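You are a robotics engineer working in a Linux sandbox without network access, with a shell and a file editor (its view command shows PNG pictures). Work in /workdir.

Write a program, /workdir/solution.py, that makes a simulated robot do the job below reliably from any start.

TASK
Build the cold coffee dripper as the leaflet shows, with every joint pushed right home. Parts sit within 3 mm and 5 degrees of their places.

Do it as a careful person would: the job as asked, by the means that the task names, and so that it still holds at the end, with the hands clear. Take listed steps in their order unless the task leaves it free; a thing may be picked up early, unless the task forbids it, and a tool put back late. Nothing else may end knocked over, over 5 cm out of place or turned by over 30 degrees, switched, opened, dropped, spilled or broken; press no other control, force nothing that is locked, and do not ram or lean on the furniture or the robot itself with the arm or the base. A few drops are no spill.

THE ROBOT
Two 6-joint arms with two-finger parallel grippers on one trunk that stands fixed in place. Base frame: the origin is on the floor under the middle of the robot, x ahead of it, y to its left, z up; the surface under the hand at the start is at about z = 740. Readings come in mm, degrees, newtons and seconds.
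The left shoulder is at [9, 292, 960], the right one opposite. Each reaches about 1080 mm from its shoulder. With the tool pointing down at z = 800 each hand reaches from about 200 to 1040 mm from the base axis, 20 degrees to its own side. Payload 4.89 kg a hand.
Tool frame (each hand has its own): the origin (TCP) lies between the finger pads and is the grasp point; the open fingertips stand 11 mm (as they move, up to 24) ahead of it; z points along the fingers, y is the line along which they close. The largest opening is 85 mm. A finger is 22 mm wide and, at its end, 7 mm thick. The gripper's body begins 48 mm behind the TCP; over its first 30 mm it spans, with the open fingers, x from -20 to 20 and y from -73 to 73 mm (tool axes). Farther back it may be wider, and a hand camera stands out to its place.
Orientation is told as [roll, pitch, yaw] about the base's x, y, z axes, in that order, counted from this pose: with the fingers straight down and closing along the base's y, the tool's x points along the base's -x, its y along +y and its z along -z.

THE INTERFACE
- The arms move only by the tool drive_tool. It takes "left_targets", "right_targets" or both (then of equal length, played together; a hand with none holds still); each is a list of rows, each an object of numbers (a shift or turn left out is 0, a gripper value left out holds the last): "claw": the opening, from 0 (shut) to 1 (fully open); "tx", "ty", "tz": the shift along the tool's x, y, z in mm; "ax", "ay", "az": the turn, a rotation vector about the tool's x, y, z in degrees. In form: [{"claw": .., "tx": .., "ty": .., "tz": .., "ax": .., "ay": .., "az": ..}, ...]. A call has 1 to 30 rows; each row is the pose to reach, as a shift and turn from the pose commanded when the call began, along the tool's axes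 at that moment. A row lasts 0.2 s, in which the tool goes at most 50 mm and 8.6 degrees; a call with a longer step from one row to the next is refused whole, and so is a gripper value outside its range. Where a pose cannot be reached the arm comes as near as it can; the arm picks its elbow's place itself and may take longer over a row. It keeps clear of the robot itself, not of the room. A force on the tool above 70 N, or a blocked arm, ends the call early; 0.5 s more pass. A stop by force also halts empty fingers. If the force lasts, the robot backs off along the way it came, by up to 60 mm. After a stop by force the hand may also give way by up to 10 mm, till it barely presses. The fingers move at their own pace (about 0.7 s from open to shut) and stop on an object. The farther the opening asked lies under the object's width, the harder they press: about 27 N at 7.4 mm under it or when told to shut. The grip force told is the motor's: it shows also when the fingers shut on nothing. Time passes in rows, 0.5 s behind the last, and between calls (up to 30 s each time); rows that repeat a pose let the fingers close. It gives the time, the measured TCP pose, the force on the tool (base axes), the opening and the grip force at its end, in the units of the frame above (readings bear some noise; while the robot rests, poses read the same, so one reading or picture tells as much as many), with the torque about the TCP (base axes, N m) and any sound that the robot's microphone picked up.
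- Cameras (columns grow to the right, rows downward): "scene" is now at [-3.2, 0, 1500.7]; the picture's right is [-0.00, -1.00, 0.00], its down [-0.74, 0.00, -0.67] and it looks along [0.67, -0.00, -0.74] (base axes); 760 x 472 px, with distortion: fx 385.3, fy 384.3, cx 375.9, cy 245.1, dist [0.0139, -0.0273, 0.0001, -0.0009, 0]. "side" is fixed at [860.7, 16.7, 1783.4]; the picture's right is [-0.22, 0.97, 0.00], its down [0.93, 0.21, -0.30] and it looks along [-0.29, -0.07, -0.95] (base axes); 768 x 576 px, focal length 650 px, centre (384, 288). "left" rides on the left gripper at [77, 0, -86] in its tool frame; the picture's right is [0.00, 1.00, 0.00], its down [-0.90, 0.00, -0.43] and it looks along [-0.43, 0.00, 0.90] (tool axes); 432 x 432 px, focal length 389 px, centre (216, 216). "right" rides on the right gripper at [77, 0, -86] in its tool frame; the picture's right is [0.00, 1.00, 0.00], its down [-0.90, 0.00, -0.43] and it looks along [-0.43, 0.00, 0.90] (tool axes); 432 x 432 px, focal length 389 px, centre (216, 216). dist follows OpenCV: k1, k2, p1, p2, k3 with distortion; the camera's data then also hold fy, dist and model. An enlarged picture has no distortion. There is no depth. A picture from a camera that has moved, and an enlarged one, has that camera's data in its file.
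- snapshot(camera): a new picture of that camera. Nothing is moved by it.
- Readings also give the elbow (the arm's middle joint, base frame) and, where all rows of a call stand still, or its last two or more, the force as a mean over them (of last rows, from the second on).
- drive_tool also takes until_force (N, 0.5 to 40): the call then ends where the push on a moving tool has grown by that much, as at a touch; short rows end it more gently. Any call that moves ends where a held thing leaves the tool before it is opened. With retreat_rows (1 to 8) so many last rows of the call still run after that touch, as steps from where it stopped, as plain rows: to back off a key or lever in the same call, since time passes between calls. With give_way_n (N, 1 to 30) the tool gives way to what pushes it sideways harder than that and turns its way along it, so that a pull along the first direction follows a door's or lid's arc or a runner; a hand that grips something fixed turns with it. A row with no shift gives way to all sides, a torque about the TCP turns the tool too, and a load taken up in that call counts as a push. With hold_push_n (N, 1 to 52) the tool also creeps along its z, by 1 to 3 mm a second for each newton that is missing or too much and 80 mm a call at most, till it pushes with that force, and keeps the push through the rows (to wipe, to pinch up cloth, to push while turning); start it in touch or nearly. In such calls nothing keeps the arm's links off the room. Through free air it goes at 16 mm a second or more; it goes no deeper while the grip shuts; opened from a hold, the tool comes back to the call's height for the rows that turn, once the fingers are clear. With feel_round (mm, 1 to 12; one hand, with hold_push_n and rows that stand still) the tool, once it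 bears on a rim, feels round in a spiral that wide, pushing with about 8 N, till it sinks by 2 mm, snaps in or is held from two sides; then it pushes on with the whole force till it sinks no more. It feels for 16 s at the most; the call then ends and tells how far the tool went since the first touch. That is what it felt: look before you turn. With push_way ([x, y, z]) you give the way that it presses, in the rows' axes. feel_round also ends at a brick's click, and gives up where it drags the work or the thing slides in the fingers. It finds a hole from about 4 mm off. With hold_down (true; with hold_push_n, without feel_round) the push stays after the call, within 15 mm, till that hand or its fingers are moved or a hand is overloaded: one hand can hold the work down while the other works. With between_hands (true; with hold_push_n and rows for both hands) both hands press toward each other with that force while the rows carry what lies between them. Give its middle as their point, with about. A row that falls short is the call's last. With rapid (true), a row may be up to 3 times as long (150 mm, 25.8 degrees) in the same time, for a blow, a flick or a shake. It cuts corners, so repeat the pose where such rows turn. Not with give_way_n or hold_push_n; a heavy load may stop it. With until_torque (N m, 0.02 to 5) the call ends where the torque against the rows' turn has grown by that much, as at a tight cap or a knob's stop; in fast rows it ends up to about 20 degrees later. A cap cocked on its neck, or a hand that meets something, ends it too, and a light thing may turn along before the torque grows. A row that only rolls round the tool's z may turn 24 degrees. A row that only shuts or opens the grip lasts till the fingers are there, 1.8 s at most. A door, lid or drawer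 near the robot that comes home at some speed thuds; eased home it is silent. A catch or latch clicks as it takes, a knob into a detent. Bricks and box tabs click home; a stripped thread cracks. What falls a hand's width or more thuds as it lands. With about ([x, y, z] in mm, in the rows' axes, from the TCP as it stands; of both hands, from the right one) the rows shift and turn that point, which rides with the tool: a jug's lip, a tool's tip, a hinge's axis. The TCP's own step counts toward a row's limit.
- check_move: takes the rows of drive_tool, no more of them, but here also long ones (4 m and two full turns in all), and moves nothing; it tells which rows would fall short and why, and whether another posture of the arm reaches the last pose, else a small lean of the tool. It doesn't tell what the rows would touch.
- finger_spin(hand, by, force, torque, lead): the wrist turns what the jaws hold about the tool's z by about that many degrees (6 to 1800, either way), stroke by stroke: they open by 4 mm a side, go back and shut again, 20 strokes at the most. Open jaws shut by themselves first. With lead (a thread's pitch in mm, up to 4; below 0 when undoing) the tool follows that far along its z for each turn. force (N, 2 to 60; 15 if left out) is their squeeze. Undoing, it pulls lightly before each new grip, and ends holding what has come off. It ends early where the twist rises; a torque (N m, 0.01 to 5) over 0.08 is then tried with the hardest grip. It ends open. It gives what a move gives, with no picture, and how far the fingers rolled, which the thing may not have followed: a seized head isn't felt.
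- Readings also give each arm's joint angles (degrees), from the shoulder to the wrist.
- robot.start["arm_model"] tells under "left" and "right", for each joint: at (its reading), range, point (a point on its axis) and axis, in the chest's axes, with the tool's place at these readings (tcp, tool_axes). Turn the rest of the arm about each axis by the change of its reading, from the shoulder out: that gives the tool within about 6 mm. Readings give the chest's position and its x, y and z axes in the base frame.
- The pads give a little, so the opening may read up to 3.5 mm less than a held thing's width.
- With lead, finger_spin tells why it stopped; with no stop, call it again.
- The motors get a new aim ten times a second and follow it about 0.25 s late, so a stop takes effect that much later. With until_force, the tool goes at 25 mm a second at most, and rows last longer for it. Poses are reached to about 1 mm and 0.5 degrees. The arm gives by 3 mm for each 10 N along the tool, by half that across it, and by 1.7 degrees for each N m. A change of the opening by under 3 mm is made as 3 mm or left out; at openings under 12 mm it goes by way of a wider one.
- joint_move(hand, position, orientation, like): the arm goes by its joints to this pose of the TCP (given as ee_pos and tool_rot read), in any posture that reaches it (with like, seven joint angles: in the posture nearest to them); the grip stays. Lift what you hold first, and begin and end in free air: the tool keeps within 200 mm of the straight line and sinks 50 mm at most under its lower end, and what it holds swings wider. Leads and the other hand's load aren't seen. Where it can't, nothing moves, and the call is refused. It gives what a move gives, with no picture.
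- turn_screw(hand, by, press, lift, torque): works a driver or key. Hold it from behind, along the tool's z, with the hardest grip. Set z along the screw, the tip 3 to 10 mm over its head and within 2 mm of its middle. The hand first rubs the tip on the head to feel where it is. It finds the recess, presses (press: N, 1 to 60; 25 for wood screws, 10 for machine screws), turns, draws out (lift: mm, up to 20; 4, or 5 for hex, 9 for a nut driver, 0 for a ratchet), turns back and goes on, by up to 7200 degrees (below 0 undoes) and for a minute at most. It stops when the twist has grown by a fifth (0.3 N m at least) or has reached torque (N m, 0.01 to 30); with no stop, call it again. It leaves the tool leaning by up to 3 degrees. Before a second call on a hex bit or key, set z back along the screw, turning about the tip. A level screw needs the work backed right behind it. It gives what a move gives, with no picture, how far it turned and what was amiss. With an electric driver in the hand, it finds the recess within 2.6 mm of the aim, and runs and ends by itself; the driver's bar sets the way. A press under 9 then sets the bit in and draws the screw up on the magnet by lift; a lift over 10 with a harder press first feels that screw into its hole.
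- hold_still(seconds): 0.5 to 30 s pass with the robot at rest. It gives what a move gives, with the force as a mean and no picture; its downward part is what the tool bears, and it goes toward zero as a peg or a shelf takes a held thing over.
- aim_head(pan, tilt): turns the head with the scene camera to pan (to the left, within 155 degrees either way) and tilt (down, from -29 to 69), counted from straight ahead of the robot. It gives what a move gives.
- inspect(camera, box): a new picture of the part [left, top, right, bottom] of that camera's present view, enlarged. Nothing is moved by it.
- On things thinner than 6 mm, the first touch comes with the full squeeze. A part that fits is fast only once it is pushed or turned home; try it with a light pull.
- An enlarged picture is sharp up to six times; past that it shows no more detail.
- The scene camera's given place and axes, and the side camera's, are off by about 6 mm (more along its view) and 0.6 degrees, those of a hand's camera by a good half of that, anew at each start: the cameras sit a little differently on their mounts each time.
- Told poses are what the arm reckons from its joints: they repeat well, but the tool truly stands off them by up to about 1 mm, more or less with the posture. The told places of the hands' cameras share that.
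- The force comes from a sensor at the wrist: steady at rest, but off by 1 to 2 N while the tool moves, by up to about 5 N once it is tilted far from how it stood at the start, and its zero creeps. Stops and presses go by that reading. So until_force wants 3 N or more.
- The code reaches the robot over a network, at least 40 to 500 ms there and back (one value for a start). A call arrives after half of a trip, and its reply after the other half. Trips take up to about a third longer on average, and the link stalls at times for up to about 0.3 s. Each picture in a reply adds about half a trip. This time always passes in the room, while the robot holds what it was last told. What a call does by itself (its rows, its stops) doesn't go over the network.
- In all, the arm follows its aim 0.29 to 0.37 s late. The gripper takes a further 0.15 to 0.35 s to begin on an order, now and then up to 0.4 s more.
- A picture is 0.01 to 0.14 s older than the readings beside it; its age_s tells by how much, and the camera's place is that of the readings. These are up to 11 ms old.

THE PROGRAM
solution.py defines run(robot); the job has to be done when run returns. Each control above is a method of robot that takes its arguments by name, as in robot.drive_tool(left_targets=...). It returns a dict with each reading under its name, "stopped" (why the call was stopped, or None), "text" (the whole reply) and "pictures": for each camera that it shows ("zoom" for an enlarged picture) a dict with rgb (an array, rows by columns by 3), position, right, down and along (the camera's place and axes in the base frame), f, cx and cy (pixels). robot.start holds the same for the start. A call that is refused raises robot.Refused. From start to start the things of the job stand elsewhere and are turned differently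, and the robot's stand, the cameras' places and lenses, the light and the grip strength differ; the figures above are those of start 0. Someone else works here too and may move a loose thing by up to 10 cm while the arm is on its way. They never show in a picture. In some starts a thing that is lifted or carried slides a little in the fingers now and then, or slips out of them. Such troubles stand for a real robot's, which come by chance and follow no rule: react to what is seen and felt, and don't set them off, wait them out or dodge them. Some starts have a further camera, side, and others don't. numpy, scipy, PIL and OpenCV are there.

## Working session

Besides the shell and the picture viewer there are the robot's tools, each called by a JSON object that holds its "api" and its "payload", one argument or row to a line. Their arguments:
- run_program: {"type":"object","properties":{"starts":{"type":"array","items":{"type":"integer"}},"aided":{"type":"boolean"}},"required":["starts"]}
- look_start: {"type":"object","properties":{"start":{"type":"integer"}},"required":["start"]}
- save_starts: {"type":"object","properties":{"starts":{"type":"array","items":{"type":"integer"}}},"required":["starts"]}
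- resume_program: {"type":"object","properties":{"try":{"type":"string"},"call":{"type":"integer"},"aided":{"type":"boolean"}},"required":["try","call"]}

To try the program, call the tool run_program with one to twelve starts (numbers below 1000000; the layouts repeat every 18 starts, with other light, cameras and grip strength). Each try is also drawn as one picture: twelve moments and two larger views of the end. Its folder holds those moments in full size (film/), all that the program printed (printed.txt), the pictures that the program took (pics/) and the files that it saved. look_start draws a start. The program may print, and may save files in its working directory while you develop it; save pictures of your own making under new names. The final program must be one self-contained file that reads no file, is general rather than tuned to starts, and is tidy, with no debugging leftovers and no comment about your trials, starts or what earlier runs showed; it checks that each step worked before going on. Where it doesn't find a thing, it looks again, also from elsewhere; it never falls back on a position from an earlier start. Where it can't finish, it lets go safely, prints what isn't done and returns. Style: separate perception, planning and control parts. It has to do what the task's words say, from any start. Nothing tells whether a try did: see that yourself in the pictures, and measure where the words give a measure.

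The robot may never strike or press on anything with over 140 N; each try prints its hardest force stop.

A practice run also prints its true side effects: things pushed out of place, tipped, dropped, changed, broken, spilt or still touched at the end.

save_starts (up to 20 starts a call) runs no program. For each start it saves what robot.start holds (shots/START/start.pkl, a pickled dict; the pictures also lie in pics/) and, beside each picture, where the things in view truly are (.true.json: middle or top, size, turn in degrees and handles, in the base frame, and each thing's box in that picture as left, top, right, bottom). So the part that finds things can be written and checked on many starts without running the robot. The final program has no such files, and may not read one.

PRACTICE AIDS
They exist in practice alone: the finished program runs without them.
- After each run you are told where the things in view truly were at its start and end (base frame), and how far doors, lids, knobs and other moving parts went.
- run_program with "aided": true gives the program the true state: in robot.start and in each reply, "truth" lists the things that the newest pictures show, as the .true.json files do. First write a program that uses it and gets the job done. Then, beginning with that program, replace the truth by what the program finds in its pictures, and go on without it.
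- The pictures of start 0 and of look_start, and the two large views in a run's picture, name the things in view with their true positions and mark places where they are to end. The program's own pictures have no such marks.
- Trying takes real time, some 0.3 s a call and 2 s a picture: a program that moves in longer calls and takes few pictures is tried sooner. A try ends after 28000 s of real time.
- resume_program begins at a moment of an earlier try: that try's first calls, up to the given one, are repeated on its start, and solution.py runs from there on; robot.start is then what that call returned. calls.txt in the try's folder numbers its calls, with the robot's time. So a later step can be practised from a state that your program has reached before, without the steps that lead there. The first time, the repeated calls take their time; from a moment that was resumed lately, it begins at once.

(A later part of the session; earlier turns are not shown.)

```bash
cd /workdir; cat > src/a_geometry.py <<'E'
"""Build the cold coffee dripper of the leaflet with a two-armed robot.

The parts are found by laying their edges over the pictures of the head and hand cameras.
Each is gripped clear of its neighbours, measured again in the fingers, set into its seat
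under force control, pressed home, and checked by sight before the next one is fetched.

Sections: geometry, the kit, perception, planning, control, the job.
Lengths are in mm, angles in degrees, forces in N. Poses are 4 x 4 matrices.
"""
from dataclasses import dataclass, field

import cv2
import numpy as np
from scipy.spatial.transform import Rotation


class Trouble(Exception):
    """A step did not go as planned."""


# ======================================================================================
# Geometry
# ======================================================================================

UP = np.array([0.0, 0.0, 1.0])


def pose(position=(0, 0, 0), rotation=np.eye(3)):
    matrix = np.eye(4)
    matrix[:3, :3] = rotation
    matrix[:3, 3] = position
    return matrix


def shift(x=0.0, y=0.0, z=0.0):
    return pose((x, y, z))


def turn(x=0.0, y=0.0, z=0.0):
    """The pose of a rotation vector."""
    return pose(rotation=cv2.Rodrigues(np.radians(np.array([x, y, z], float)))[0])


def twist(six):
    """The pose of a shift and a rotation vector."""
    return shift(*six[:3]) @ turn(*six[3:])


def untwist(matrix):
    return np.r_[matrix[:3, 3], Rotation.from_matrix(matrix[:3, :3]).as_rotvec(degrees=True)]


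def inverse(matrix):
    back = matrix[:3, :3].T
    return pose(-back @ matrix[:3, 3], back)


def apply(matrix, points):
    return np.asarray(points, float) @ matrix[:3, :3].T + matrix[:3, 3]


def unit(vectors):
    return vectors / np.maximum(np.linalg.norm(vectors, axis=-1, keepdims=True), 1e-9)


def angle_between(a, b):
    return np.degrees(np.arccos(np.clip(np.sum(unit(a) * unit(b), axis=-1), -1, 1)))


def grid(*axes):
    """All combinations of the given values, one to a row."""
    return np.stack(np.meshgrid(*axes, indexing="ij"), axis=-1).reshape(-1, len(axes)).astype(float)


def rectangle(half_x, half_y, z, y=0.0):
    corners = [(-half_x, y - half_y, z), (half_x, y - half_y, z),
               (half_x, y + half_y, z), (-half_x, y + half_y, z)]
    return list(zip(corners, corners[1:] + corners[:1]))


def posts(half_x, half_y, low, high):
    return [((x, y, low), (x, y, high)) for x in (-half_x, half_x) for y in (-half_y, half_y)]


class Shape:
    """A rigid body whose origin lies in the middle of its foot, with z upward."""

    is_round = False

    def __init__(self, half_x, half_y, height, lines=(), circles=()):
        self.height = height
        self.half = np.array([half_x, half_y, height / 2])
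        self.middle = np.array([0.0, 0.0, height / 2])
        self.radius = np.linalg.norm(self.half)
        self.lines, self.circles = list(lines), list(circles)
        self.hull = grid(np.linspace(-half_x, half_x, 7), np.linspace(-half_y, half_y, 9), (0, height))
        self._creases = {}

    def contains(self, points):
        """Which points lie in opaque material."""
        return (np.abs(points - self.middle) < self.half - 0.05).all(axis=-1)

    def distance(self, points):
        """How far the points lie outside the body; negative inside."""
        beyond = np.abs(points - self.middle) - self.half
        return np.linalg.norm(np.maximum(beyond, 0), axis=-1) + np.minimum(beyond.max(axis=-1), 0)

    def contours(self, eye):
        """The lines along which curved faces turn away from the eye."""
        return []

    def edges(self, eye, gap):
        """Points at about that gap along the edges that the eye can see, and their tangents."""
        if gap not in self._creases:
            self._creases[gap] = ([self._along_line(line, gap) for line in self.lines]
                                  + [self._along_circle(circle, gap) for circle in self.circles])
        runs = self._creases[gap] + [self._along_line(line, gap) for line in self.contours(eye)]
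        points, tangents = (np.vstack(column) for column in zip(*runs))
        seen = ~self.hides(points, eye)
        return points[seen], tangents[seen]

    def hides(self, points, eye):
        """Which points the body hides from the eye."""
        rays = unit(eye - points) + 1e-9
        a, b = ((self.middle + side * self.half - points) / rays for side in (-1, 1))
        enter = np.maximum(np.minimum(a, b).max(axis=1), 0.4)
        leave = np.maximum(a, b).min(axis=1)
        hidden = leave > enter
        steps = enter[hidden, None] + (leave - enter)[hidden, None] * np.linspace(0.05, 0.99, 24) ** 2
        hidden[hidden] = self.contains(points[hidden, None] + rays[hidden, None] * steps[..., None]).any(axis=1)
        return hidden

    @staticmethod
    def _along_line(line, gap):
        start, end = np.array(line, float)
        count = max(1, round(np.linalg.norm(end - start) / gap))
        share = (np.arange(count) + 1) / (count + 1)
        return start + share[:, None] * (end - start), np.tile(unit(end - start), (count, 1))

    @staticmethod
    def _along_circle(circle, gap):
        radius, z = circle
        angles = np.linspace(0, 2 * np.pi, max(8, round(2 * np.pi * radius / gap)), endpoint=False)
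        cos, sin, zero = np.cos(angles), np.sin(angles), np.zeros_like(angles)
        return np.c_[radius * cos, radius * sin, zero + z], np.c_[-sin, cos, zero]


class Block(Shape):
    def __init__(self, half_x, half_y, height):
        super().__init__(half_x, half_y, height, rectangle(half_x, half_y, height)
                         + rectangle(half_x, half_y, 0) + posts(half_x, half_y, 0, height))


class Plate(Block):
    """A block with a round hole (radius, depth) and pairs of slots (y, half x, half y, depth)."""

    def __init__(self, half_x, half_y, height, hole, slots):
        super().__init__(half_x, half_y, height)
        self.hole, self.slots = hole, slots
        self.circles = [(hole[0], height)]
        for y, slot_x, slot_y, _ in slots:
            self.lines += rectangle(slot_x, slot_y, height, y) + rectangle(slot_x, slot_y, height, -y)

    def contains(self, points):
        x, y, below = np.abs(points[..., 0]), np.abs(points[..., 1]), self.height - points[..., 2]
        hollow = (np.hypot(x, y) < self.hole[0] + 0.05) & (below < self.hole[1] + 0.05)
        for at, slot_x, slot_y, depth in self.slots:
            hollow |= (x < slot_x + 0.05) & (np.abs(y - at) < slot_y + 0.05) & (below < depth + 0.05)
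        return super().contains(points) & ~hollow


class Upright(Shape):
    """A board, wide along x, with a chamfered tenon at either end."""

    HALF_THICK, TENON, CHAMFER = 5.0, 11.5, 1.5

    def __init__(self, half_width, half_tenon, height):
        thick, tenon, chamfer = self.HALF_THICK, self.TENON, self.CHAMFER
        lines = posts(half_width, thick, tenon, height - tenon)
        for end, inward in ((0, 1), (height, -1)):
            neck, shoulder = end + inward * chamfer, end + inward * tenon
            lines += rectangle(half_tenon - chamfer, thick - chamfer, end)
            lines += rectangle(half_tenon, thick, neck) + posts(half_tenon, thick, neck, shoulder)
            for inner, outer in ((half_tenon, half_width), (-half_tenon, -half_width)):
                lines += [((outer, -thick, shoulder), (outer, thick, shoulder))]
                lines += [((inner, y, shoulder), (outer, y, shoulder)) for y in (-thick, thick)]
        super().__init__(half_width, thick, height, lines)
        self.half_tenon = half_tenon

    def contains(self, points):
        x, y = np.abs(points[..., 0]), np.abs(points[..., 1])
        from_end = self.half[2] - np.abs(points[..., 2] - self.half[2])
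        cut = np.maximum(self.CHAMFER - from_end, 0) + 0.05
        in_tenon = (x < self.half_tenon - cut) & (y < self.HALF_THICK - cut)
        return super().contains(points) & (in_tenon | (from_end > self.TENON + 0.05))


class Turned(Shape):
    """A body of revolution with an outer profile of (radius, z) and a bore (radius, floor).

    Above the height `glass_from` it can be seen through.
    """

    is_round = True

    def __init__(self, profile, circles, bore=(0, np.inf), glass_from=np.inf):
        self.profile, self.bore, self.glass_from = np.array(profile, float), bore, glass_from
        widest = self.profile[:, 0].max()
        super().__init__(widest, widest, self.profile[-1, 1], circles=circles)
        self.bands = [(a, b) for a, b in zip(self.profile, self.profile[1:]) if b[1] - a[1] > 2.5]
        self.hull = np.vstack([self._along_circle(corner, 8)[0] for corner in profile])

    def contains(self, points):
        r, z = np.hypot(points[..., 0], points[..., 1]), points[..., 2]
        outer = np.interp(z, self.profile[:, 1], self.profile[:, 0], left=0, right=0)
        hollow = (r < self.bore[0] + 0.1) & (z > self.bore[1])
        return (r < outer - 0.1) & (z < self.glass_from) & ~hollow

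    def distance(self, points):
        r, z = np.hypot(points[..., 0], points[..., 1]), points[..., 2]
        nearest = np.inf
        for (r0, z0), (r1, z1) in self.bands:
            out, up = r - max(r0, r1), np.maximum(z0 - z, z - z1)
            nearest = np.minimum(nearest, np.hypot(np.maximum(out, 0), np.maximum(up, 0))
                                 + np.minimum(np.maximum(out, up), 0))
        return nearest

    def contours(self, eye):
        lines, bearing, reach = [], np.arctan2(eye[1], eye[0]), np.hypot(eye[0], eye[1]) + 1e-6
        for (r0, z0), (r1, z1) in self.bands:
            cosine = (r0 + (r1 - r0) / (z1 - z0) * (eye[2] - z0)) / reach
            if abs(cosine) < 0.75:
                for angle in bearing + np.arccos(cosine) * np.array([-1, 1]):
                    cos, sin = np.cos(angle), np.sin(angle)
                    lines.append(((r0 * cos, r0 * sin, z0), (r1 * cos, r1 * sin, z1)))
        return lines


@dataclass(eq=False)
class Body:
    """A shape at a pose; the pose is None while it is not known."""
    shape: Shape
    pose: np.ndarray = None

    @property
    def middle(self):
        return apply(self.pose, self.shape.middle)

    def distance(self, points):
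        return self.shape.distance(apply(inverse(self.pose), points))

    def hides(self, points, eye):
        into = inverse(self.pose)
        return self.shape.hides(apply(into, points), apply(into, eye))
E
cat > src/b_kit.py <<'E'


# ======================================================================================
# The kit. The base's frame has x across it, away from the robot, and y along it.
# ======================================================================================

BASE = Plate(52, 88, 22, hole=(30, 6), slots=[(62, 20.4, 5.4, 14)])
WIDE_PLANK = Plate(29, 80, 12, hole=(21.6, 12), slots=[(62, 20.4, 5.4, 12), (42, 14.4, 5.4, 12)])
NARROW_PLANK = Plate(29, 60, 12, hole=(16.1, 12), slots=[(42, 14.4, 5.4, 12)])
TALL_UPRIGHT = Upright(27.8, 20, 111)
SHORT_UPRIGHT = Upright(21.8, 14, 99)
BEAKER = Turned([(27, 0), (29, 2), (29, 72)],
                [(29, 72), (26, 72), (29, 2), (29, 18), (29, 30), (29, 42), (29, 54)], glass_from=0)
CUP = Turned([(3, 0), (17.5, 8), (19.5, 8), (21, 9.5), (21, 20), (25.5, 20), (25.5, 65)],
             [(25.5, 65), (22.1, 65), (25.5, 20), (21, 9.5)], bore=(22.1, 23))
TANK = Turned([(2, 0), (4, 7), (14, 7), (15.5, 8.5), (15.5, 19), (27.5, 19), (29, 20.5), (29, 85)],
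              [(29, 85), (26, 85), (29, 20.5), (15.5, 19), (15.5, 8.5),
               (29, 38), (29, 50), (29, 62), (29, 74)], glass_from=19)
SPREADER = Turned([(20.4, 0), (21.6, 1.2), (21.6, 7), (25.5, 7), (25.5, 10), (7, 10), (7, 23), (6, 24)],
                  [(25.5, 10), (25.5, 7), (21.6, 1.2), (7, 10), (7, 23), (6, 24)])
LID = Turned([(24.3, 0), (25.5, 1.2), (25.5, 7), (29, 7), (29, 13), (9, 13), (9, 25), (7, 27)],
             [(29, 13), (29, 7), (25.5, 1.2), (9, 13), (9, 25), (7, 27)])

TABLE_Z = 740.0
TABLE = Block(600, 900, 30)
BOARD = Block(160, 390, 10)
HOLDER = Block(32, 14, 12.3)
CUP_RING = Turned([(26.7, 0), (26.7, 22)], [(26.7, 22), (21.7, 22)], bore=(21.7, 0))
TANK_RING = Turned([(21.2, 0), (21.2, 22)], [(21.2, 22), (16.2, 22)], bore=(16.2, 0))
HOLDER_YS = {TALL_UPRIGHT: (250, 320), SHORT_UPRIGHT: (-250, -320)}
HOLDER_X = -30

# The parts board and what is fixed to it, in the frame of the base as it lies at first.
BOARD_FOOT = shift(30, 0, -10)
FIXTURES = ([(CUP_RING, shift(100, 260)), (TANK_RING, shift(100, -260))]
            + [(HOLDER, shift(HOLDER_X, y)) for ys in HOLDER_YS.values() for y in ys])

# The leaflet is a card that leans back; its frames of pictures make it easy to find.
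LEAFLET = Shape(4, 210, 300, [((-4, y, 7), (-4, y, 269.6)) for y in (-201, -100.5, 0, 100.5, 201)]
                + [((-4, -201, z), (-4, 201, z)) for z in (7, 94.6, 182, 269.6)]
                + [((-4, -210, z), (-4, 210, z)) for z in (0, 300)]
                + [((-4, y, 0), (-4, y, 300)) for y in (-210, 210)])
LEAFLET_LEAN = turn(y=30) @ shift(4)


@dataclass(eq=False)
class Part(Body):
    """A piece of the dripper.

    seat: its final pose in the base's frame. entry: how deep its joint is.
    rests_on: the names of the parts that take it. press_at: the (y, finger opening) of the places
    on its top where it is pressed home.
    """
    name: str = ""
    seat: np.ndarray = None
    entry: float = 0.0
    rests_on: tuple = ()
    press_at: tuple = ((0, 0),)
    mounted: bool = False


def new_kit():
    """The parts by name, in the order of the leaflet."""
    tall, short = ("right tall upright", "left tall upright"), ("left short upright", "right short upright")
    rows = [
        ("base", BASE, shift(), 0, (), ()),
        ("beaker", BEAKER, shift(z=16), 6, ("base",), ((0, 48),)),
        (tall[0], TALL_UPRIGHT, shift(0, -62, 10.5), 11.5, ("base",), ((0, 0),)),
        (tall[1], TALL_UPRIGHT, shift(0, 62, 10.5), 11.5, ("base",), ((0, 0),)),
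        ("wide plank", WIDE_PLANK, shift(z=110), 11.5, tall, ((-62, 0), (62, 0))),
        ("filter cup", CUP, shift(z=102), 20, ("wide plank",), ((0, 41),)),
        ("spreader", SPREADER, shift(z=160), 7, ("filter cup",), ((0, 0),)),
        (short[0], SHORT_UPRIGHT, shift(0, 42, 110.5), 11.5, ("wide plank",), ((0, 0),)),
        (short[1], SHORT_UPRIGHT, shift(0, -42, 110.5), 11.5, ("wide plank",), ((0, 0),)),
        ("narrow plank", NARROW_PLANK, shift(z=198), 11.5, short, ((-42, 0), (42, 0))),
        ("tank", TANK, shift(z=191), 19, ("narrow plank",), ((0, 48),)),
        ("lid", LID, shift(z=269), 7, ("tank",), ((0, 0),)),
    ]
    return {name: Part(shape, None, name, *rest) for name, shape, *rest in rows}


# The gripper, in the tool's frame.
FULL_OPENING = 85.0
POINTING_DOWN = turn(y=180)
HAND_CAMERA = shift(77, 0, -86) @ turn(y=-25.5) @ turn(z=90)


def fingertip(opening):
    """How far the fingertips stand ahead of the TCP."""
    return np.sqrt(57.5 ** 2 - (opening / 2 - 5.5) ** 2) - 33
E
cat > src/c_perception.py <<'E'


# ======================================================================================
# Perception
# ======================================================================================

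class View:
    """A picture with its pinhole camera. A hand's picture also knows the tool's pose."""

    def __init__(self, picture, camera, tool=None, opening=None):
        self.rgb, self.camera, self.tool = picture["rgb"], camera, tool
        self.focal = picture["f"]
        self.centre = np.array([picture["cx"], picture["cy"]]) - 0.5
        self.size = np.array(self.rgb.shape[1::-1])
        self.image = cv2.GaussianBlur(np.sqrt(self.rgb.astype(np.float32) + 8), (0, 0), 0.8)
        self.grain = float(np.median(np.linalg.norm(np.diff(self.image[::3], axis=1), axis=2)))
        self.blind = np.ones(self.rgb.shape[:2], np.uint8)
        self.blind[4:-4, 4:-4] = 0
        if tool is not None:
            for corners in self._finger_boxes(opening):
                self.cover(self.blind, apply(tool, corners))

    @staticmethod
    def _finger_boxes(opening):
        inner, tip = opening / 2, fingertip(opening)
        for side in (-1, 1):
            yield grid((-12, 12), side * (inner + np.array([-1, 8.5])), (tip - 39, tip + 1.5))
            yield grid((-9, 9), side * (inner + np.array([5, 18])), (tip - 39, tip - 5))
            yield np.vstack([grid((-20, 20), side * (inner + np.array([0, 31])), (tip - 52, tip - 39)),
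                             grid((-20, 20), (side * 8, side * 72), (-65,))])

    @property
    def eye(self):
        return self.camera[:3, 3]

    def pixels(self, points):
        """The picture's (column, row) of points in the camera's frame."""
        return points[..., :2] / np.maximum(points[..., 2:], 1) * self.focal + self.centre

    def project(self, points):
        return self.pixels(apply(inverse(self.camera), points))

    def cover(self, mask, points, margin=2):
        """Mark in the mask where the convex hull of the points shows."""
        outline = cv2.convexHull(np.clip(self.project(points), -2e4, 2e4).round().astype(np.int32))
        cv2.fillConvexPoly(mask, outline, 1)
        cv2.polylines(mask, [outline], True, 1, 2 * margin)

    def shows(self, pixels):
        column, row = np.clip(pixels.round(), 0, self.size - 1).astype(int).T
        return self.blind[row, column] == 0

    def crossings(self, pixels, normals, reach):
        """Offsets (px) and weights of the sharp edges that cross each normal within reach."""
        offsets = np.arange(-round(reach) - 4, round(reach) + 4.1, 0.5)
        along = normals[:, ::-1] * (-1, 1)
        profiles = 0
        for step in (-3, -1.5, 0, 1.5, 3):
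            at = ((pixels + step * along)[:, None] + normals[:, None] * offsets[:, None]).astype(np.float32)
            profiles += cv2.remap(self.image, at, None, cv2.INTER_LINEAR, borderMode=cv2.BORDER_REPLICATE) / 5
        slope = np.linalg.norm(profiles[:, 2:] - profiles[:, :-2], axis=2)
        window = np.ones((1, 13), np.uint8)
        highest, lowest = cv2.dilate(slope, window)[:, 1:-1], cv2.erode(slope, window)[:, 1:-1]
        before, here, after = slope[:, :-2], slope[:, 1:-1], slope[:, 2:]
        rise = np.maximum(here - lowest - (1.5 * self.grain + 0.015), 0)
        peaks = (here >= before) & (here > after) & (here > 0.3 * highest)
        exact = offsets[2:-2] + 0.25 * (before - after) / np.minimum(before - 2 * here + after, -1e-6)
        return exact, peaks * rise / (rise + 0.08 + self.grain)


def project_edges(view, placed, points, tangents):
    """Pixels and unit normals of edge points; `placed` is their frame's pose before the camera."""
    pixels = view.pixels(apply(placed, points))
    along = unit(view.pixels(apply(placed, points + 0.1 * tangents)) - pixels)
    return pixels, along[:, ::-1] * (1, -1)


def unhidden(points, eye, others):
    """Which points none of the other bodies hides from the eye."""
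    seen = np.ones(len(points), bool)
    if len(points):
        middle = points.mean(axis=0)
        spread = np.linalg.norm(points - middle, axis=1).max()
        for body in others:
            off_sight = np.linalg.norm(np.cross(body.middle - eye, unit(middle - eye)))
            if off_sight < spread + body.shape.radius:
                seen &= ~body.hides(points, eye)
    return seen


class Sighting:
    """A shape in one view. `placing` gives its pose before the camera for a vector of unknowns."""

    def __init__(self, shape, view, placing, others=()):
        self.shape, self.view, self.placing, self.others = shape, view, placing, others

    def match(self, unknowns, reach):
        """Collect the picture's edges within reach (mm) of the shape's; False if few are in sight."""
        view, placed = self.view, self.placing(unknowns)
        self.scale = view.focal / max(apply(placed, self.shape.middle)[2], 50)
        gap = 2.5 if self.shape.radius < 150 else 10
        points, tangents = self.shape.edges(inverse(placed)[:3, 3], gap)
        pixels, normals = project_edges(view, placed, points, tangents)
        keep = view.shows(pixels) & unhidden(apply(view.camera @ placed, points), view.eye, self.others)
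        self.points, self.pixels, self.normals = points[keep], pixels[keep], normals[keep]
        if keep.sum() < 12:
            return False
        self.offsets, self.weights = view.crossings(self.pixels, self.normals, reach * self.scale)
        self.matched_at = unknowns.copy()
        self.slopes = np.array([self.moved(unknowns + 0.01 * axis) / 0.01 for axis in np.eye(len(unknowns))]).T
        return True

    def moved(self, unknowns):
        """How far (px) each edge point lies along its normal from where it was matched."""
        pixels = self.view.pixels(apply(self.placing(unknowns), self.points))
        return np.sum((pixels - self.pixels) * self.normals, axis=1)

    def pull(self, unknowns, blur):
        """The normal equations that draw the edge points to the edges within about blur (mm)."""
        width = max(blur * self.scale, 0.7)
        misses = self.offsets - (self.slopes @ (unknowns - self.matched_at))[:, None]
        kernel = self.weights * np.exp(-0.5 * (misses / width) ** 2)
        total = kernel.sum(axis=1)
        weighted = self.slopes.T * (total / (total + 0.3) / (3 * width) ** 2)
        return weighted @ self.slopes, weighted @ ((kernel * misses).sum(axis=1) / (total + 1e-9))

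    def hits(self, unknowns):
        """For each edge point, how well the picture bears it out, from 0 to 1."""
        near = np.abs(self.offsets - self.moved(unknowns)[:, None]) < max(0.5 * self.scale, 1.0)
        return np.minimum((self.weights * near).max(axis=1) * 2, 1)


def adjust(sightings, spread, reach):
    """The unknowns, expected within `spread` of zero, that lay the shapes' edges on the pictures'.

    Also gives, for each sighting that is in sight, the share of its edges that are borne out.
    """
    unknowns, stiffness = np.zeros(len(spread)), np.diag(1 / np.square(spread))
    for stage in (reach, reach / 2, 1.0):
        active = [sighting for sighting in sightings if sighting.match(unknowns, stage * 1.3)]
        for blur in np.geomspace(stage * 0.6, stage * 0.25, 7):
            pulls = [sighting.pull(unknowns, blur) for sighting in active]
            unknowns = unknowns + np.linalg.solve(stiffness + sum(p[0] for p in pulls),
                                                  sum(p[1] for p in pulls) - stiffness @ unknowns)
    return unknowns, [sighting.hits(unknowns) for sighting in active]


@dataclass
class Fit:
    """A measured pose, and the share of the shape's edges that the pictures bear out."""
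    pose: np.ndarray
    support: float
    weakest: float = 0.0


def fit(shape, guess, views, spread, others=(), reach=3.0, frame=None):
    """Refine a pose. It may shift and turn by about `spread` in `frame`, else about its middle."""
    frame = shift(*apply(guess, shape.middle)) if frame is None else frame
    inner = inverse(frame) @ guess

    def placing(view):
        outer = inverse(view.camera) @ frame
        return lambda unknowns: outer @ twist(unknowns) @ inner

    unknowns, hits = adjust([Sighting(shape, view, placing(view), others) for view in views], spread, reach)
    if not hits:
        return Fit(guess, 0.0)
    return Fit(frame @ twist(unknowns) @ inner, float(np.concatenate(hits).mean()), min(h.mean() for h in hits))


def calibrate_hand(views, base_pose, mount):
    """The camera's pose on the tool, and the base's Fit, from views of the base out of several poses."""
    def placing(view):
        outer = inverse(view.tool) @ base_pose
        return lambda x: inverse(mount @ twist(x[4:])) @ outer @ twist([*x[:3], 0, 0, x[3]])

    sightings = [Sighting(BASE, view, placing(view)) for view in views]
    unknowns, hits = adjust(sightings, (10, 10, 3, 2, 5, 5, 5, 0.5, 0.5, 0.5), reach=3.0)
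    base = Fit(base_pose @ twist([*unknowns[:3], 0, 0, unknowns[3]]),
               float(np.concatenate(hits).mean()), min(h.mean() for h in hits))
    return mount @ twist(unknowns[4:]), base
E
```

```text
(no output)
```

```bash
cd /workdir && ls -la . src dev runs && cat src/a_geometry.py
```

```text
.:
total 13916
drwxr-xr-x  8 agent agent    4096 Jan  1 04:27 .
drwxr-xr-x 22 root  root     4096 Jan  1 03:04 ..
drwxr-xr-x  2 agent agent    4096 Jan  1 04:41 dev
-rw-r--r--  1 agent agent 3416863 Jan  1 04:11 m0.png
-rw-r--r--  1 agent agent 3410567 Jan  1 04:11 m1.png
-rw-r--r--  1 agent agent 3359906 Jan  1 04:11 m2.png
drwxr-xr-x  2 agent agent    4096 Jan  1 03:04 pics
drwxr-xr-x  6 agent agent    4096 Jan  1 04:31 runs
drwxr-xr-x 20 agent agent    4096 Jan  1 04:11 shots
-rw-r--r--  1 agent agent    4665 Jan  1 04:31 solution.py
drwxr-xr-x  2 agent agent    4096 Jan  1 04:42 src
drwxr-xr-x  3 agent agent    4096 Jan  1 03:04 start0
-rw-r--r--  1 agent agent     835 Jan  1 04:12 summ.py
-rw-r--r--  1 agent agent     451 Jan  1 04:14 summ2.py
-rw-r--r--  1 agent agent 1028260 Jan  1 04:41 v.png
-rw-r--r--  1 agent agent  458067 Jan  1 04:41 v2.png
-rw-r--r--  1 agent agent 2511094 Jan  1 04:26 v3.png

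dev:
total 60
drwxr-xr-x 2 agent agent 4096 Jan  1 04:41 .
drwxr-xr-x 8 agent agent 4096 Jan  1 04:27 ..
-rw-r--r-- 1 agent agent  327 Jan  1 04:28 cal.pkl
-rw-r--r-- 1 agent agent  453 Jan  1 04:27 cal0.pkl
-rw-r--r-- 1 agent agent 6467 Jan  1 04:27 core0.py
-rw-r--r-- 1 agent agent  846 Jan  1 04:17 mont.py
-rw-r--r-- 1 agent agent 2071 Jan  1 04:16 probe_lib.py
-rw-r--r-- 1 agent agent  898 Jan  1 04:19 t1.py
-rw-r--r-- 1 agent agent  436 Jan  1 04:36 t2.py
-rw-r--r-- 1 agent agent 1311 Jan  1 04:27 t3.py
-rw-r--r-- 1 agent agent 2573 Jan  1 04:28 t4.py
-rw-r--r-- 1 agent agent 2803 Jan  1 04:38 t5.py
-rw-r--r-- 1 agent agent 1197 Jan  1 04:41 t6.py
-rw-r--r-- 1 agent agent  853 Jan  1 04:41 t7.py

runs:
total 24
drwxr-xr-x 6 agent agent 4096 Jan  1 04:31 .
drwxr-xr-x 8 agent agent 4096 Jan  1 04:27 ..
drwxr-xr-x 4 agent agent 4096 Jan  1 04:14 002_start4
drwxr-xr-x 4 agent agent 4096 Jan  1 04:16 003_start0
drwxr-xr-x 4 agent agent 4096 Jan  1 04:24 004_start0
drwxr-xr-x 4 agent agent 4096 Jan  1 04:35 005_start0

src:
total 40
drwxr-xr-x 2 agent agent  4096 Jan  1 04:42 .
drwxr-xr-x 8 agent agent  4096 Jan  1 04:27 ..
-rw-r--r-- 1 agent agent 10401 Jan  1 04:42 a_geometry.py
-rw-r--r-- 1 agent agent  4518 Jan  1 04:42 b_kit.py
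-rw-r--r-- 1 agent agent  9083 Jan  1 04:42 c_perception.py
"""Build the cold coffee dripper of the leaflet with a two-armed robot.

The parts are found by laying their edges over the pictures of the head and hand cameras.
Each is gripped clear of its neighbours, measured again in the fingers, set into its seat
under force control, pressed home, and checked by sight before the next one is fetched.

Sections: geometry, the kit, perception, planning, control, the job.
Lengths are in mm, angles in degrees, forces in N. Poses are 4 x 4 matrices.
"""
from dataclasses import dataclass, field

import cv2
import numpy as np
from scipy.spatial.transform import Rotation


class Trouble(Exception):
    """A step did not go as planned."""


# ======================================================================================
# Geometry
# ======================================================================================

UP = np.array([0.0, 0.0, 1.0])


def pose(position=(0, 0, 0), rotation=np.eye(3)):
    matrix = np.eye(4)
    matrix[:3, :3] = rotation
    matrix[:3, 3] = position
    return matrix


def shift(x=0.0, y=0.0, z=0.0):
    return pose((x, y, z))


def turn(x=0.0, y=0.0, z=0.0):
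    """The pose of a rotation vector."""
    return pose(rotation=cv2.Rodrigues(np.radians(np.array([x, y, z], float)))[0])


def twist(six):
    """The pose of a shift and a rotation vector."""
    return shift(*six[:3]) @ turn(*six[3:])


def untwist(matrix):
    return np.r_[matrix[:3, 3], Rotation.from_matrix(matrix[:3, :3]).as_rotvec(degrees=True)]


def inverse(matrix):
    back = matrix[:3, :3].T
    return pose(-back @ matrix[:3, 3], back)


def apply(matrix, points):
    return np.asarray(points, float) @ matrix[:3, :3].T + matrix[:3, 3]


def unit(vectors):
    return vectors / np.maximum(np.linalg.norm(vectors, axis=-1, keepdims=True), 1e-9)


def angle_between(a, b):
    return np.degrees(np.arccos(np.clip(np.sum(unit(a) * unit(b), axis=-1), -1, 1)))


def grid(*axes):
    """All combinations of the given values, one to a row."""
    return np.stack(np.meshgrid(*axes, indexing="ij"), axis=-1).reshape(-1, len(axes)).astype(float)


def rectangle(half_x, half_y, z, y=0.0):
    corners = [(-half_x, y - half_y, z), (half_x, y - half_y, z),
               (half_x, y + half_y, z), (-half_x, y + half_y, z)]
    return list(zip(corners, corners[1:] + corners[:1]))


def posts(half_x, half_y, low, high):
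    return [((x, y, low), (x, y, high)) for x in (-half_x, half_x) for y in (-half_y, half_y)]


class Shape:
    """A rigid body whose origin lies in the middle of its foot, with z upward."""

    is_round = False

    def __init__(self, half_x, half_y, height, lines=(), circles=()):
        self.height = height
        self.half = np.array([half_x, half_y, height / 2])
        self.middle = np.array([0.0, 0.0, height / 2])
        self.radius = np.linalg.norm(self.half)
        self.lines, self.circles = list(lines), list(circles)
        self.hull = grid(np.linspace(-half_x, half_x, 7), np.linspace(-half_y, half_y, 9), (0, height))
        self._creases = {}

    def contains(self, points):
        """Which points lie in opaque material."""
        return (np.abs(points - self.middle) < self.half - 0.05).all(axis=-1)

    def distance(self, points):
        """How far the points lie outside the body; negative inside."""
        beyond = np.abs(points - self.middle) - self.half
        return np.linalg.norm(np.maximum(beyond, 0), axis=-1) + np.minimum(beyond.max(axis=-1), 0)

    def contours(self, eye):
        """The lines along which curved faces turn away from the eye."""
        return []

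    def edges(self, eye, gap):
        """Points at about that gap along the edges that the eye can see, and their tangents."""
        if gap not in self._creases:
            self._creases[gap] = ([self._along_line(line, gap) for line in self.lines]
                                  + [self._along_circle(circle, gap) for circle in self.circles])
        runs = self._creases[gap] + [self._along_line(line, gap) for line in self.contours(eye)]
        points, tangents = (np.vstack(column) for column in zip(*runs))
        seen = ~self.hides(points, eye)
        return points[seen], tangents[seen]

    def hides(self, points, eye):
        """Which points the body hides from the eye."""
        rays = unit(eye - points) + 1e-9
        a, b = ((self.middle + side * self.half - points) / rays for side in (-1, 1))
        enter = np.maximum(np.minimum(a, b).max(axis=1), 0.4)
        leave = np.maximum(a, b).min(axis=1)
        hidden = leave > enter
        steps = enter[hidden, None] + (leave - enter)[hidden, None] * np.linspace(0.05, 0.99, 24) ** 2
        hidden[hidden] = self.contains(points[hidden, None] + rays[hidden, None] * steps[..., None]).any(axis=1)
        return hidden

    @staticmethod
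    def _along_line(line, gap):
        start, end = np.array(line, float)
        count = max(1, round(np.linalg.norm(end - start) / gap))
        share = (np.arange(count) + 1) / (count + 1)
        return start + share[:, None] * (end - start), np.tile(unit(end - start), (count, 1))

    @staticmethod
    def _along_circle(circle, gap):
        radius, z = circle
        angles = np.linspace(0, 2 * np.pi, max(8, round(2 * np.pi * radius / gap)), endpoint=False)
        cos, sin, zero = np.cos(angles), np.sin(angles), np.zeros_like(angles)
        return np.c_[radius * cos, radius * sin, zero + z], np.c_[-sin, cos, zero]


class Block(Shape):
    def __init__(self, half_x, half_y, height):
        super().__init__(half_x, half_y, height, rectangle(half_x, half_y, height)
                         + rectangle(half_x, half_y, 0) + posts(half_x, half_y, 0, height))


class Plate(Block):
    """A block with a round hole (radius, depth) and pairs of slots (y, half x, half y, depth)."""

    def __init__(self, half_x, half_y, height, hole, slots):
        super().__init__(half_x, half_y, height)
        self.hole, self.slots = hole, slots
        self.circles = [(hole[0], height)]
        for y, slot_x, slot_y, _ in slots:
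            self.lines += rectangle(slot_x, slot_y, height, y) + rectangle(slot_x, slot_y, height, -y)

    def contains(self, points):
        x, y, below = np.abs(points[..., 0]), np.abs(points[..., 1]), self.height - points[..., 2]
        hollow = (np.hypot(x, y) < self.hole[0] + 0.05) & (below < self.hole[1] + 0.05)
        for at, slot_x, slot_y, depth in self.slots:
            hollow |= (x < slot_x + 0.05) & (np.abs(y - at) < slot_y + 0.05) & (below < depth + 0.05)
        return super().contains(points) & ~hollow


class Upright(Shape):
    """A board, wide along x, with a chamfered tenon at either end."""

    HALF_THICK, TENON, CHAMFER = 5.0, 11.5, 1.5

    def __init__(self, half_width, half_tenon, height):
        thick, tenon, chamfer = self.HALF_THICK, self.TENON, self.CHAMFER
        lines = posts(half_width, thick, tenon, height - tenon)
        for end, inward in ((0, 1), (height, -1)):
            neck, shoulder = end + inward * chamfer, end + inward * tenon
            lines += rectangle(half_tenon - chamfer, thick - chamfer, end)
            lines += rectangle(half_tenon, thick, neck) + posts(half_tenon, thick, neck, shoulder)
            for inner, outer in ((half_tenon, half_width), (-half_tenon, -half_width)):
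                lines += [((outer, -thick, shoulder), (outer, thick, shoulder))]
                lines += [((inner, y, shoulder), (outer, y, shoulder)) for y in (-thick, thick)]
        super().__init__(half_width, thick, height, lines)
        self.half_tenon = half_tenon

    def contains(self, points):
        x, y = np.abs(points[..., 0]), np.abs(points[..., 1])
        from_end = self.half[2] - np.abs(points[..., 2] - self.half[2])
        cut = np.maximum(self.CHAMFER - from_end, 0) + 0.05
        in_tenon = (x < self.half_tenon - cut) & (y < self.HALF_THICK - cut)
        return super().contains(points) & (in_tenon | (from_end > self.TENON + 0.05))


class Turned(Shape):
    """A body of revolution with an outer profile of (radius, z) and a bore (radius, floor).

    Above the height `glass_from` it can be seen through.
    """

    is_round = True

    def __init__(self, profile, circles, bore=(0, np.inf), glass_from=np.inf):
        self.profile, self.bore, self.glass_from = np.array(profile, float), bore, glass_from
        widest = self.profile[:, 0].max()
        super().__init__(widest, widest, self.profile[-1, 1], circles=circles)
        self.bands = [(a, b) for a, b in zip(self.profile, self.profile[1:]) if b[1] - a[1] > 2.5]
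        self.hull = np.vstack([self._along_circle(corner, 8)[0] for corner in profile])

    def contains(self, points):
        r, z = np.hypot(points[..., 0], points[..., 1]), points[..., 2]
        outer = np.interp(z, self.profile[:, 1], self.profile[:, 0], left=0, right=0)
        hollow = (r < self.bore[0] + 0.1) & (z > self.bore[1])
        return (r < outer - 0.1) & (z < self.glass_from) & ~hollow

    def distance(self, points):
        r, z = np.hypot(points[..., 0], points[..., 1]), points[..., 2]
        nearest = np.inf
        for (r0, z0), (r1, z1) in self.bands:
            out, up = r - max(r0, r1), np.maximum(z0 - z, z - z1)
            nearest = np.minimum(nearest, np.hypot(np.maximum(out, 0), np.maximum(up, 0))
                                 + np.minimum(np.maximum(out, up), 0))
        return nearest

    def contours(self, eye):
        lines, bearing, reach = [], np.arctan2(eye[1], eye[0]), np.hypot(eye[0], eye[1]) + 1e-6
        for (r0, z0), (r1, z1) in self.bands:
            cosine = (r0 + (r1 - r0) / (z1 - z0) * (eye[2] - z0)) / reach
            if abs(cosine) < 0.75:
                for angle in bearing + np.arccos(cosine) * np.array([-1, 1]):
                    cos, sin = np.cos(angle), np.sin(angle)
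                    lines.append(((r0 * cos, r0 * sin, z0), (r1 * cos, r1 * sin, z1)))
        return lines


@dataclass(eq=False)
class Body:
    """A shape at a pose; the pose is None while it is not known."""
    shape: Shape
    pose: np.ndarray = None

    @property
    def middle(self):
        return apply(self.pose, self.shape.middle)

    def distance(self, points):
        return self.shape.distance(apply(inverse(self.pose), points))

    def hides(self, points, eye):
        into = inverse(self.pose)
        return self.shape.hides(apply(into, points), apply(into, eye))
```

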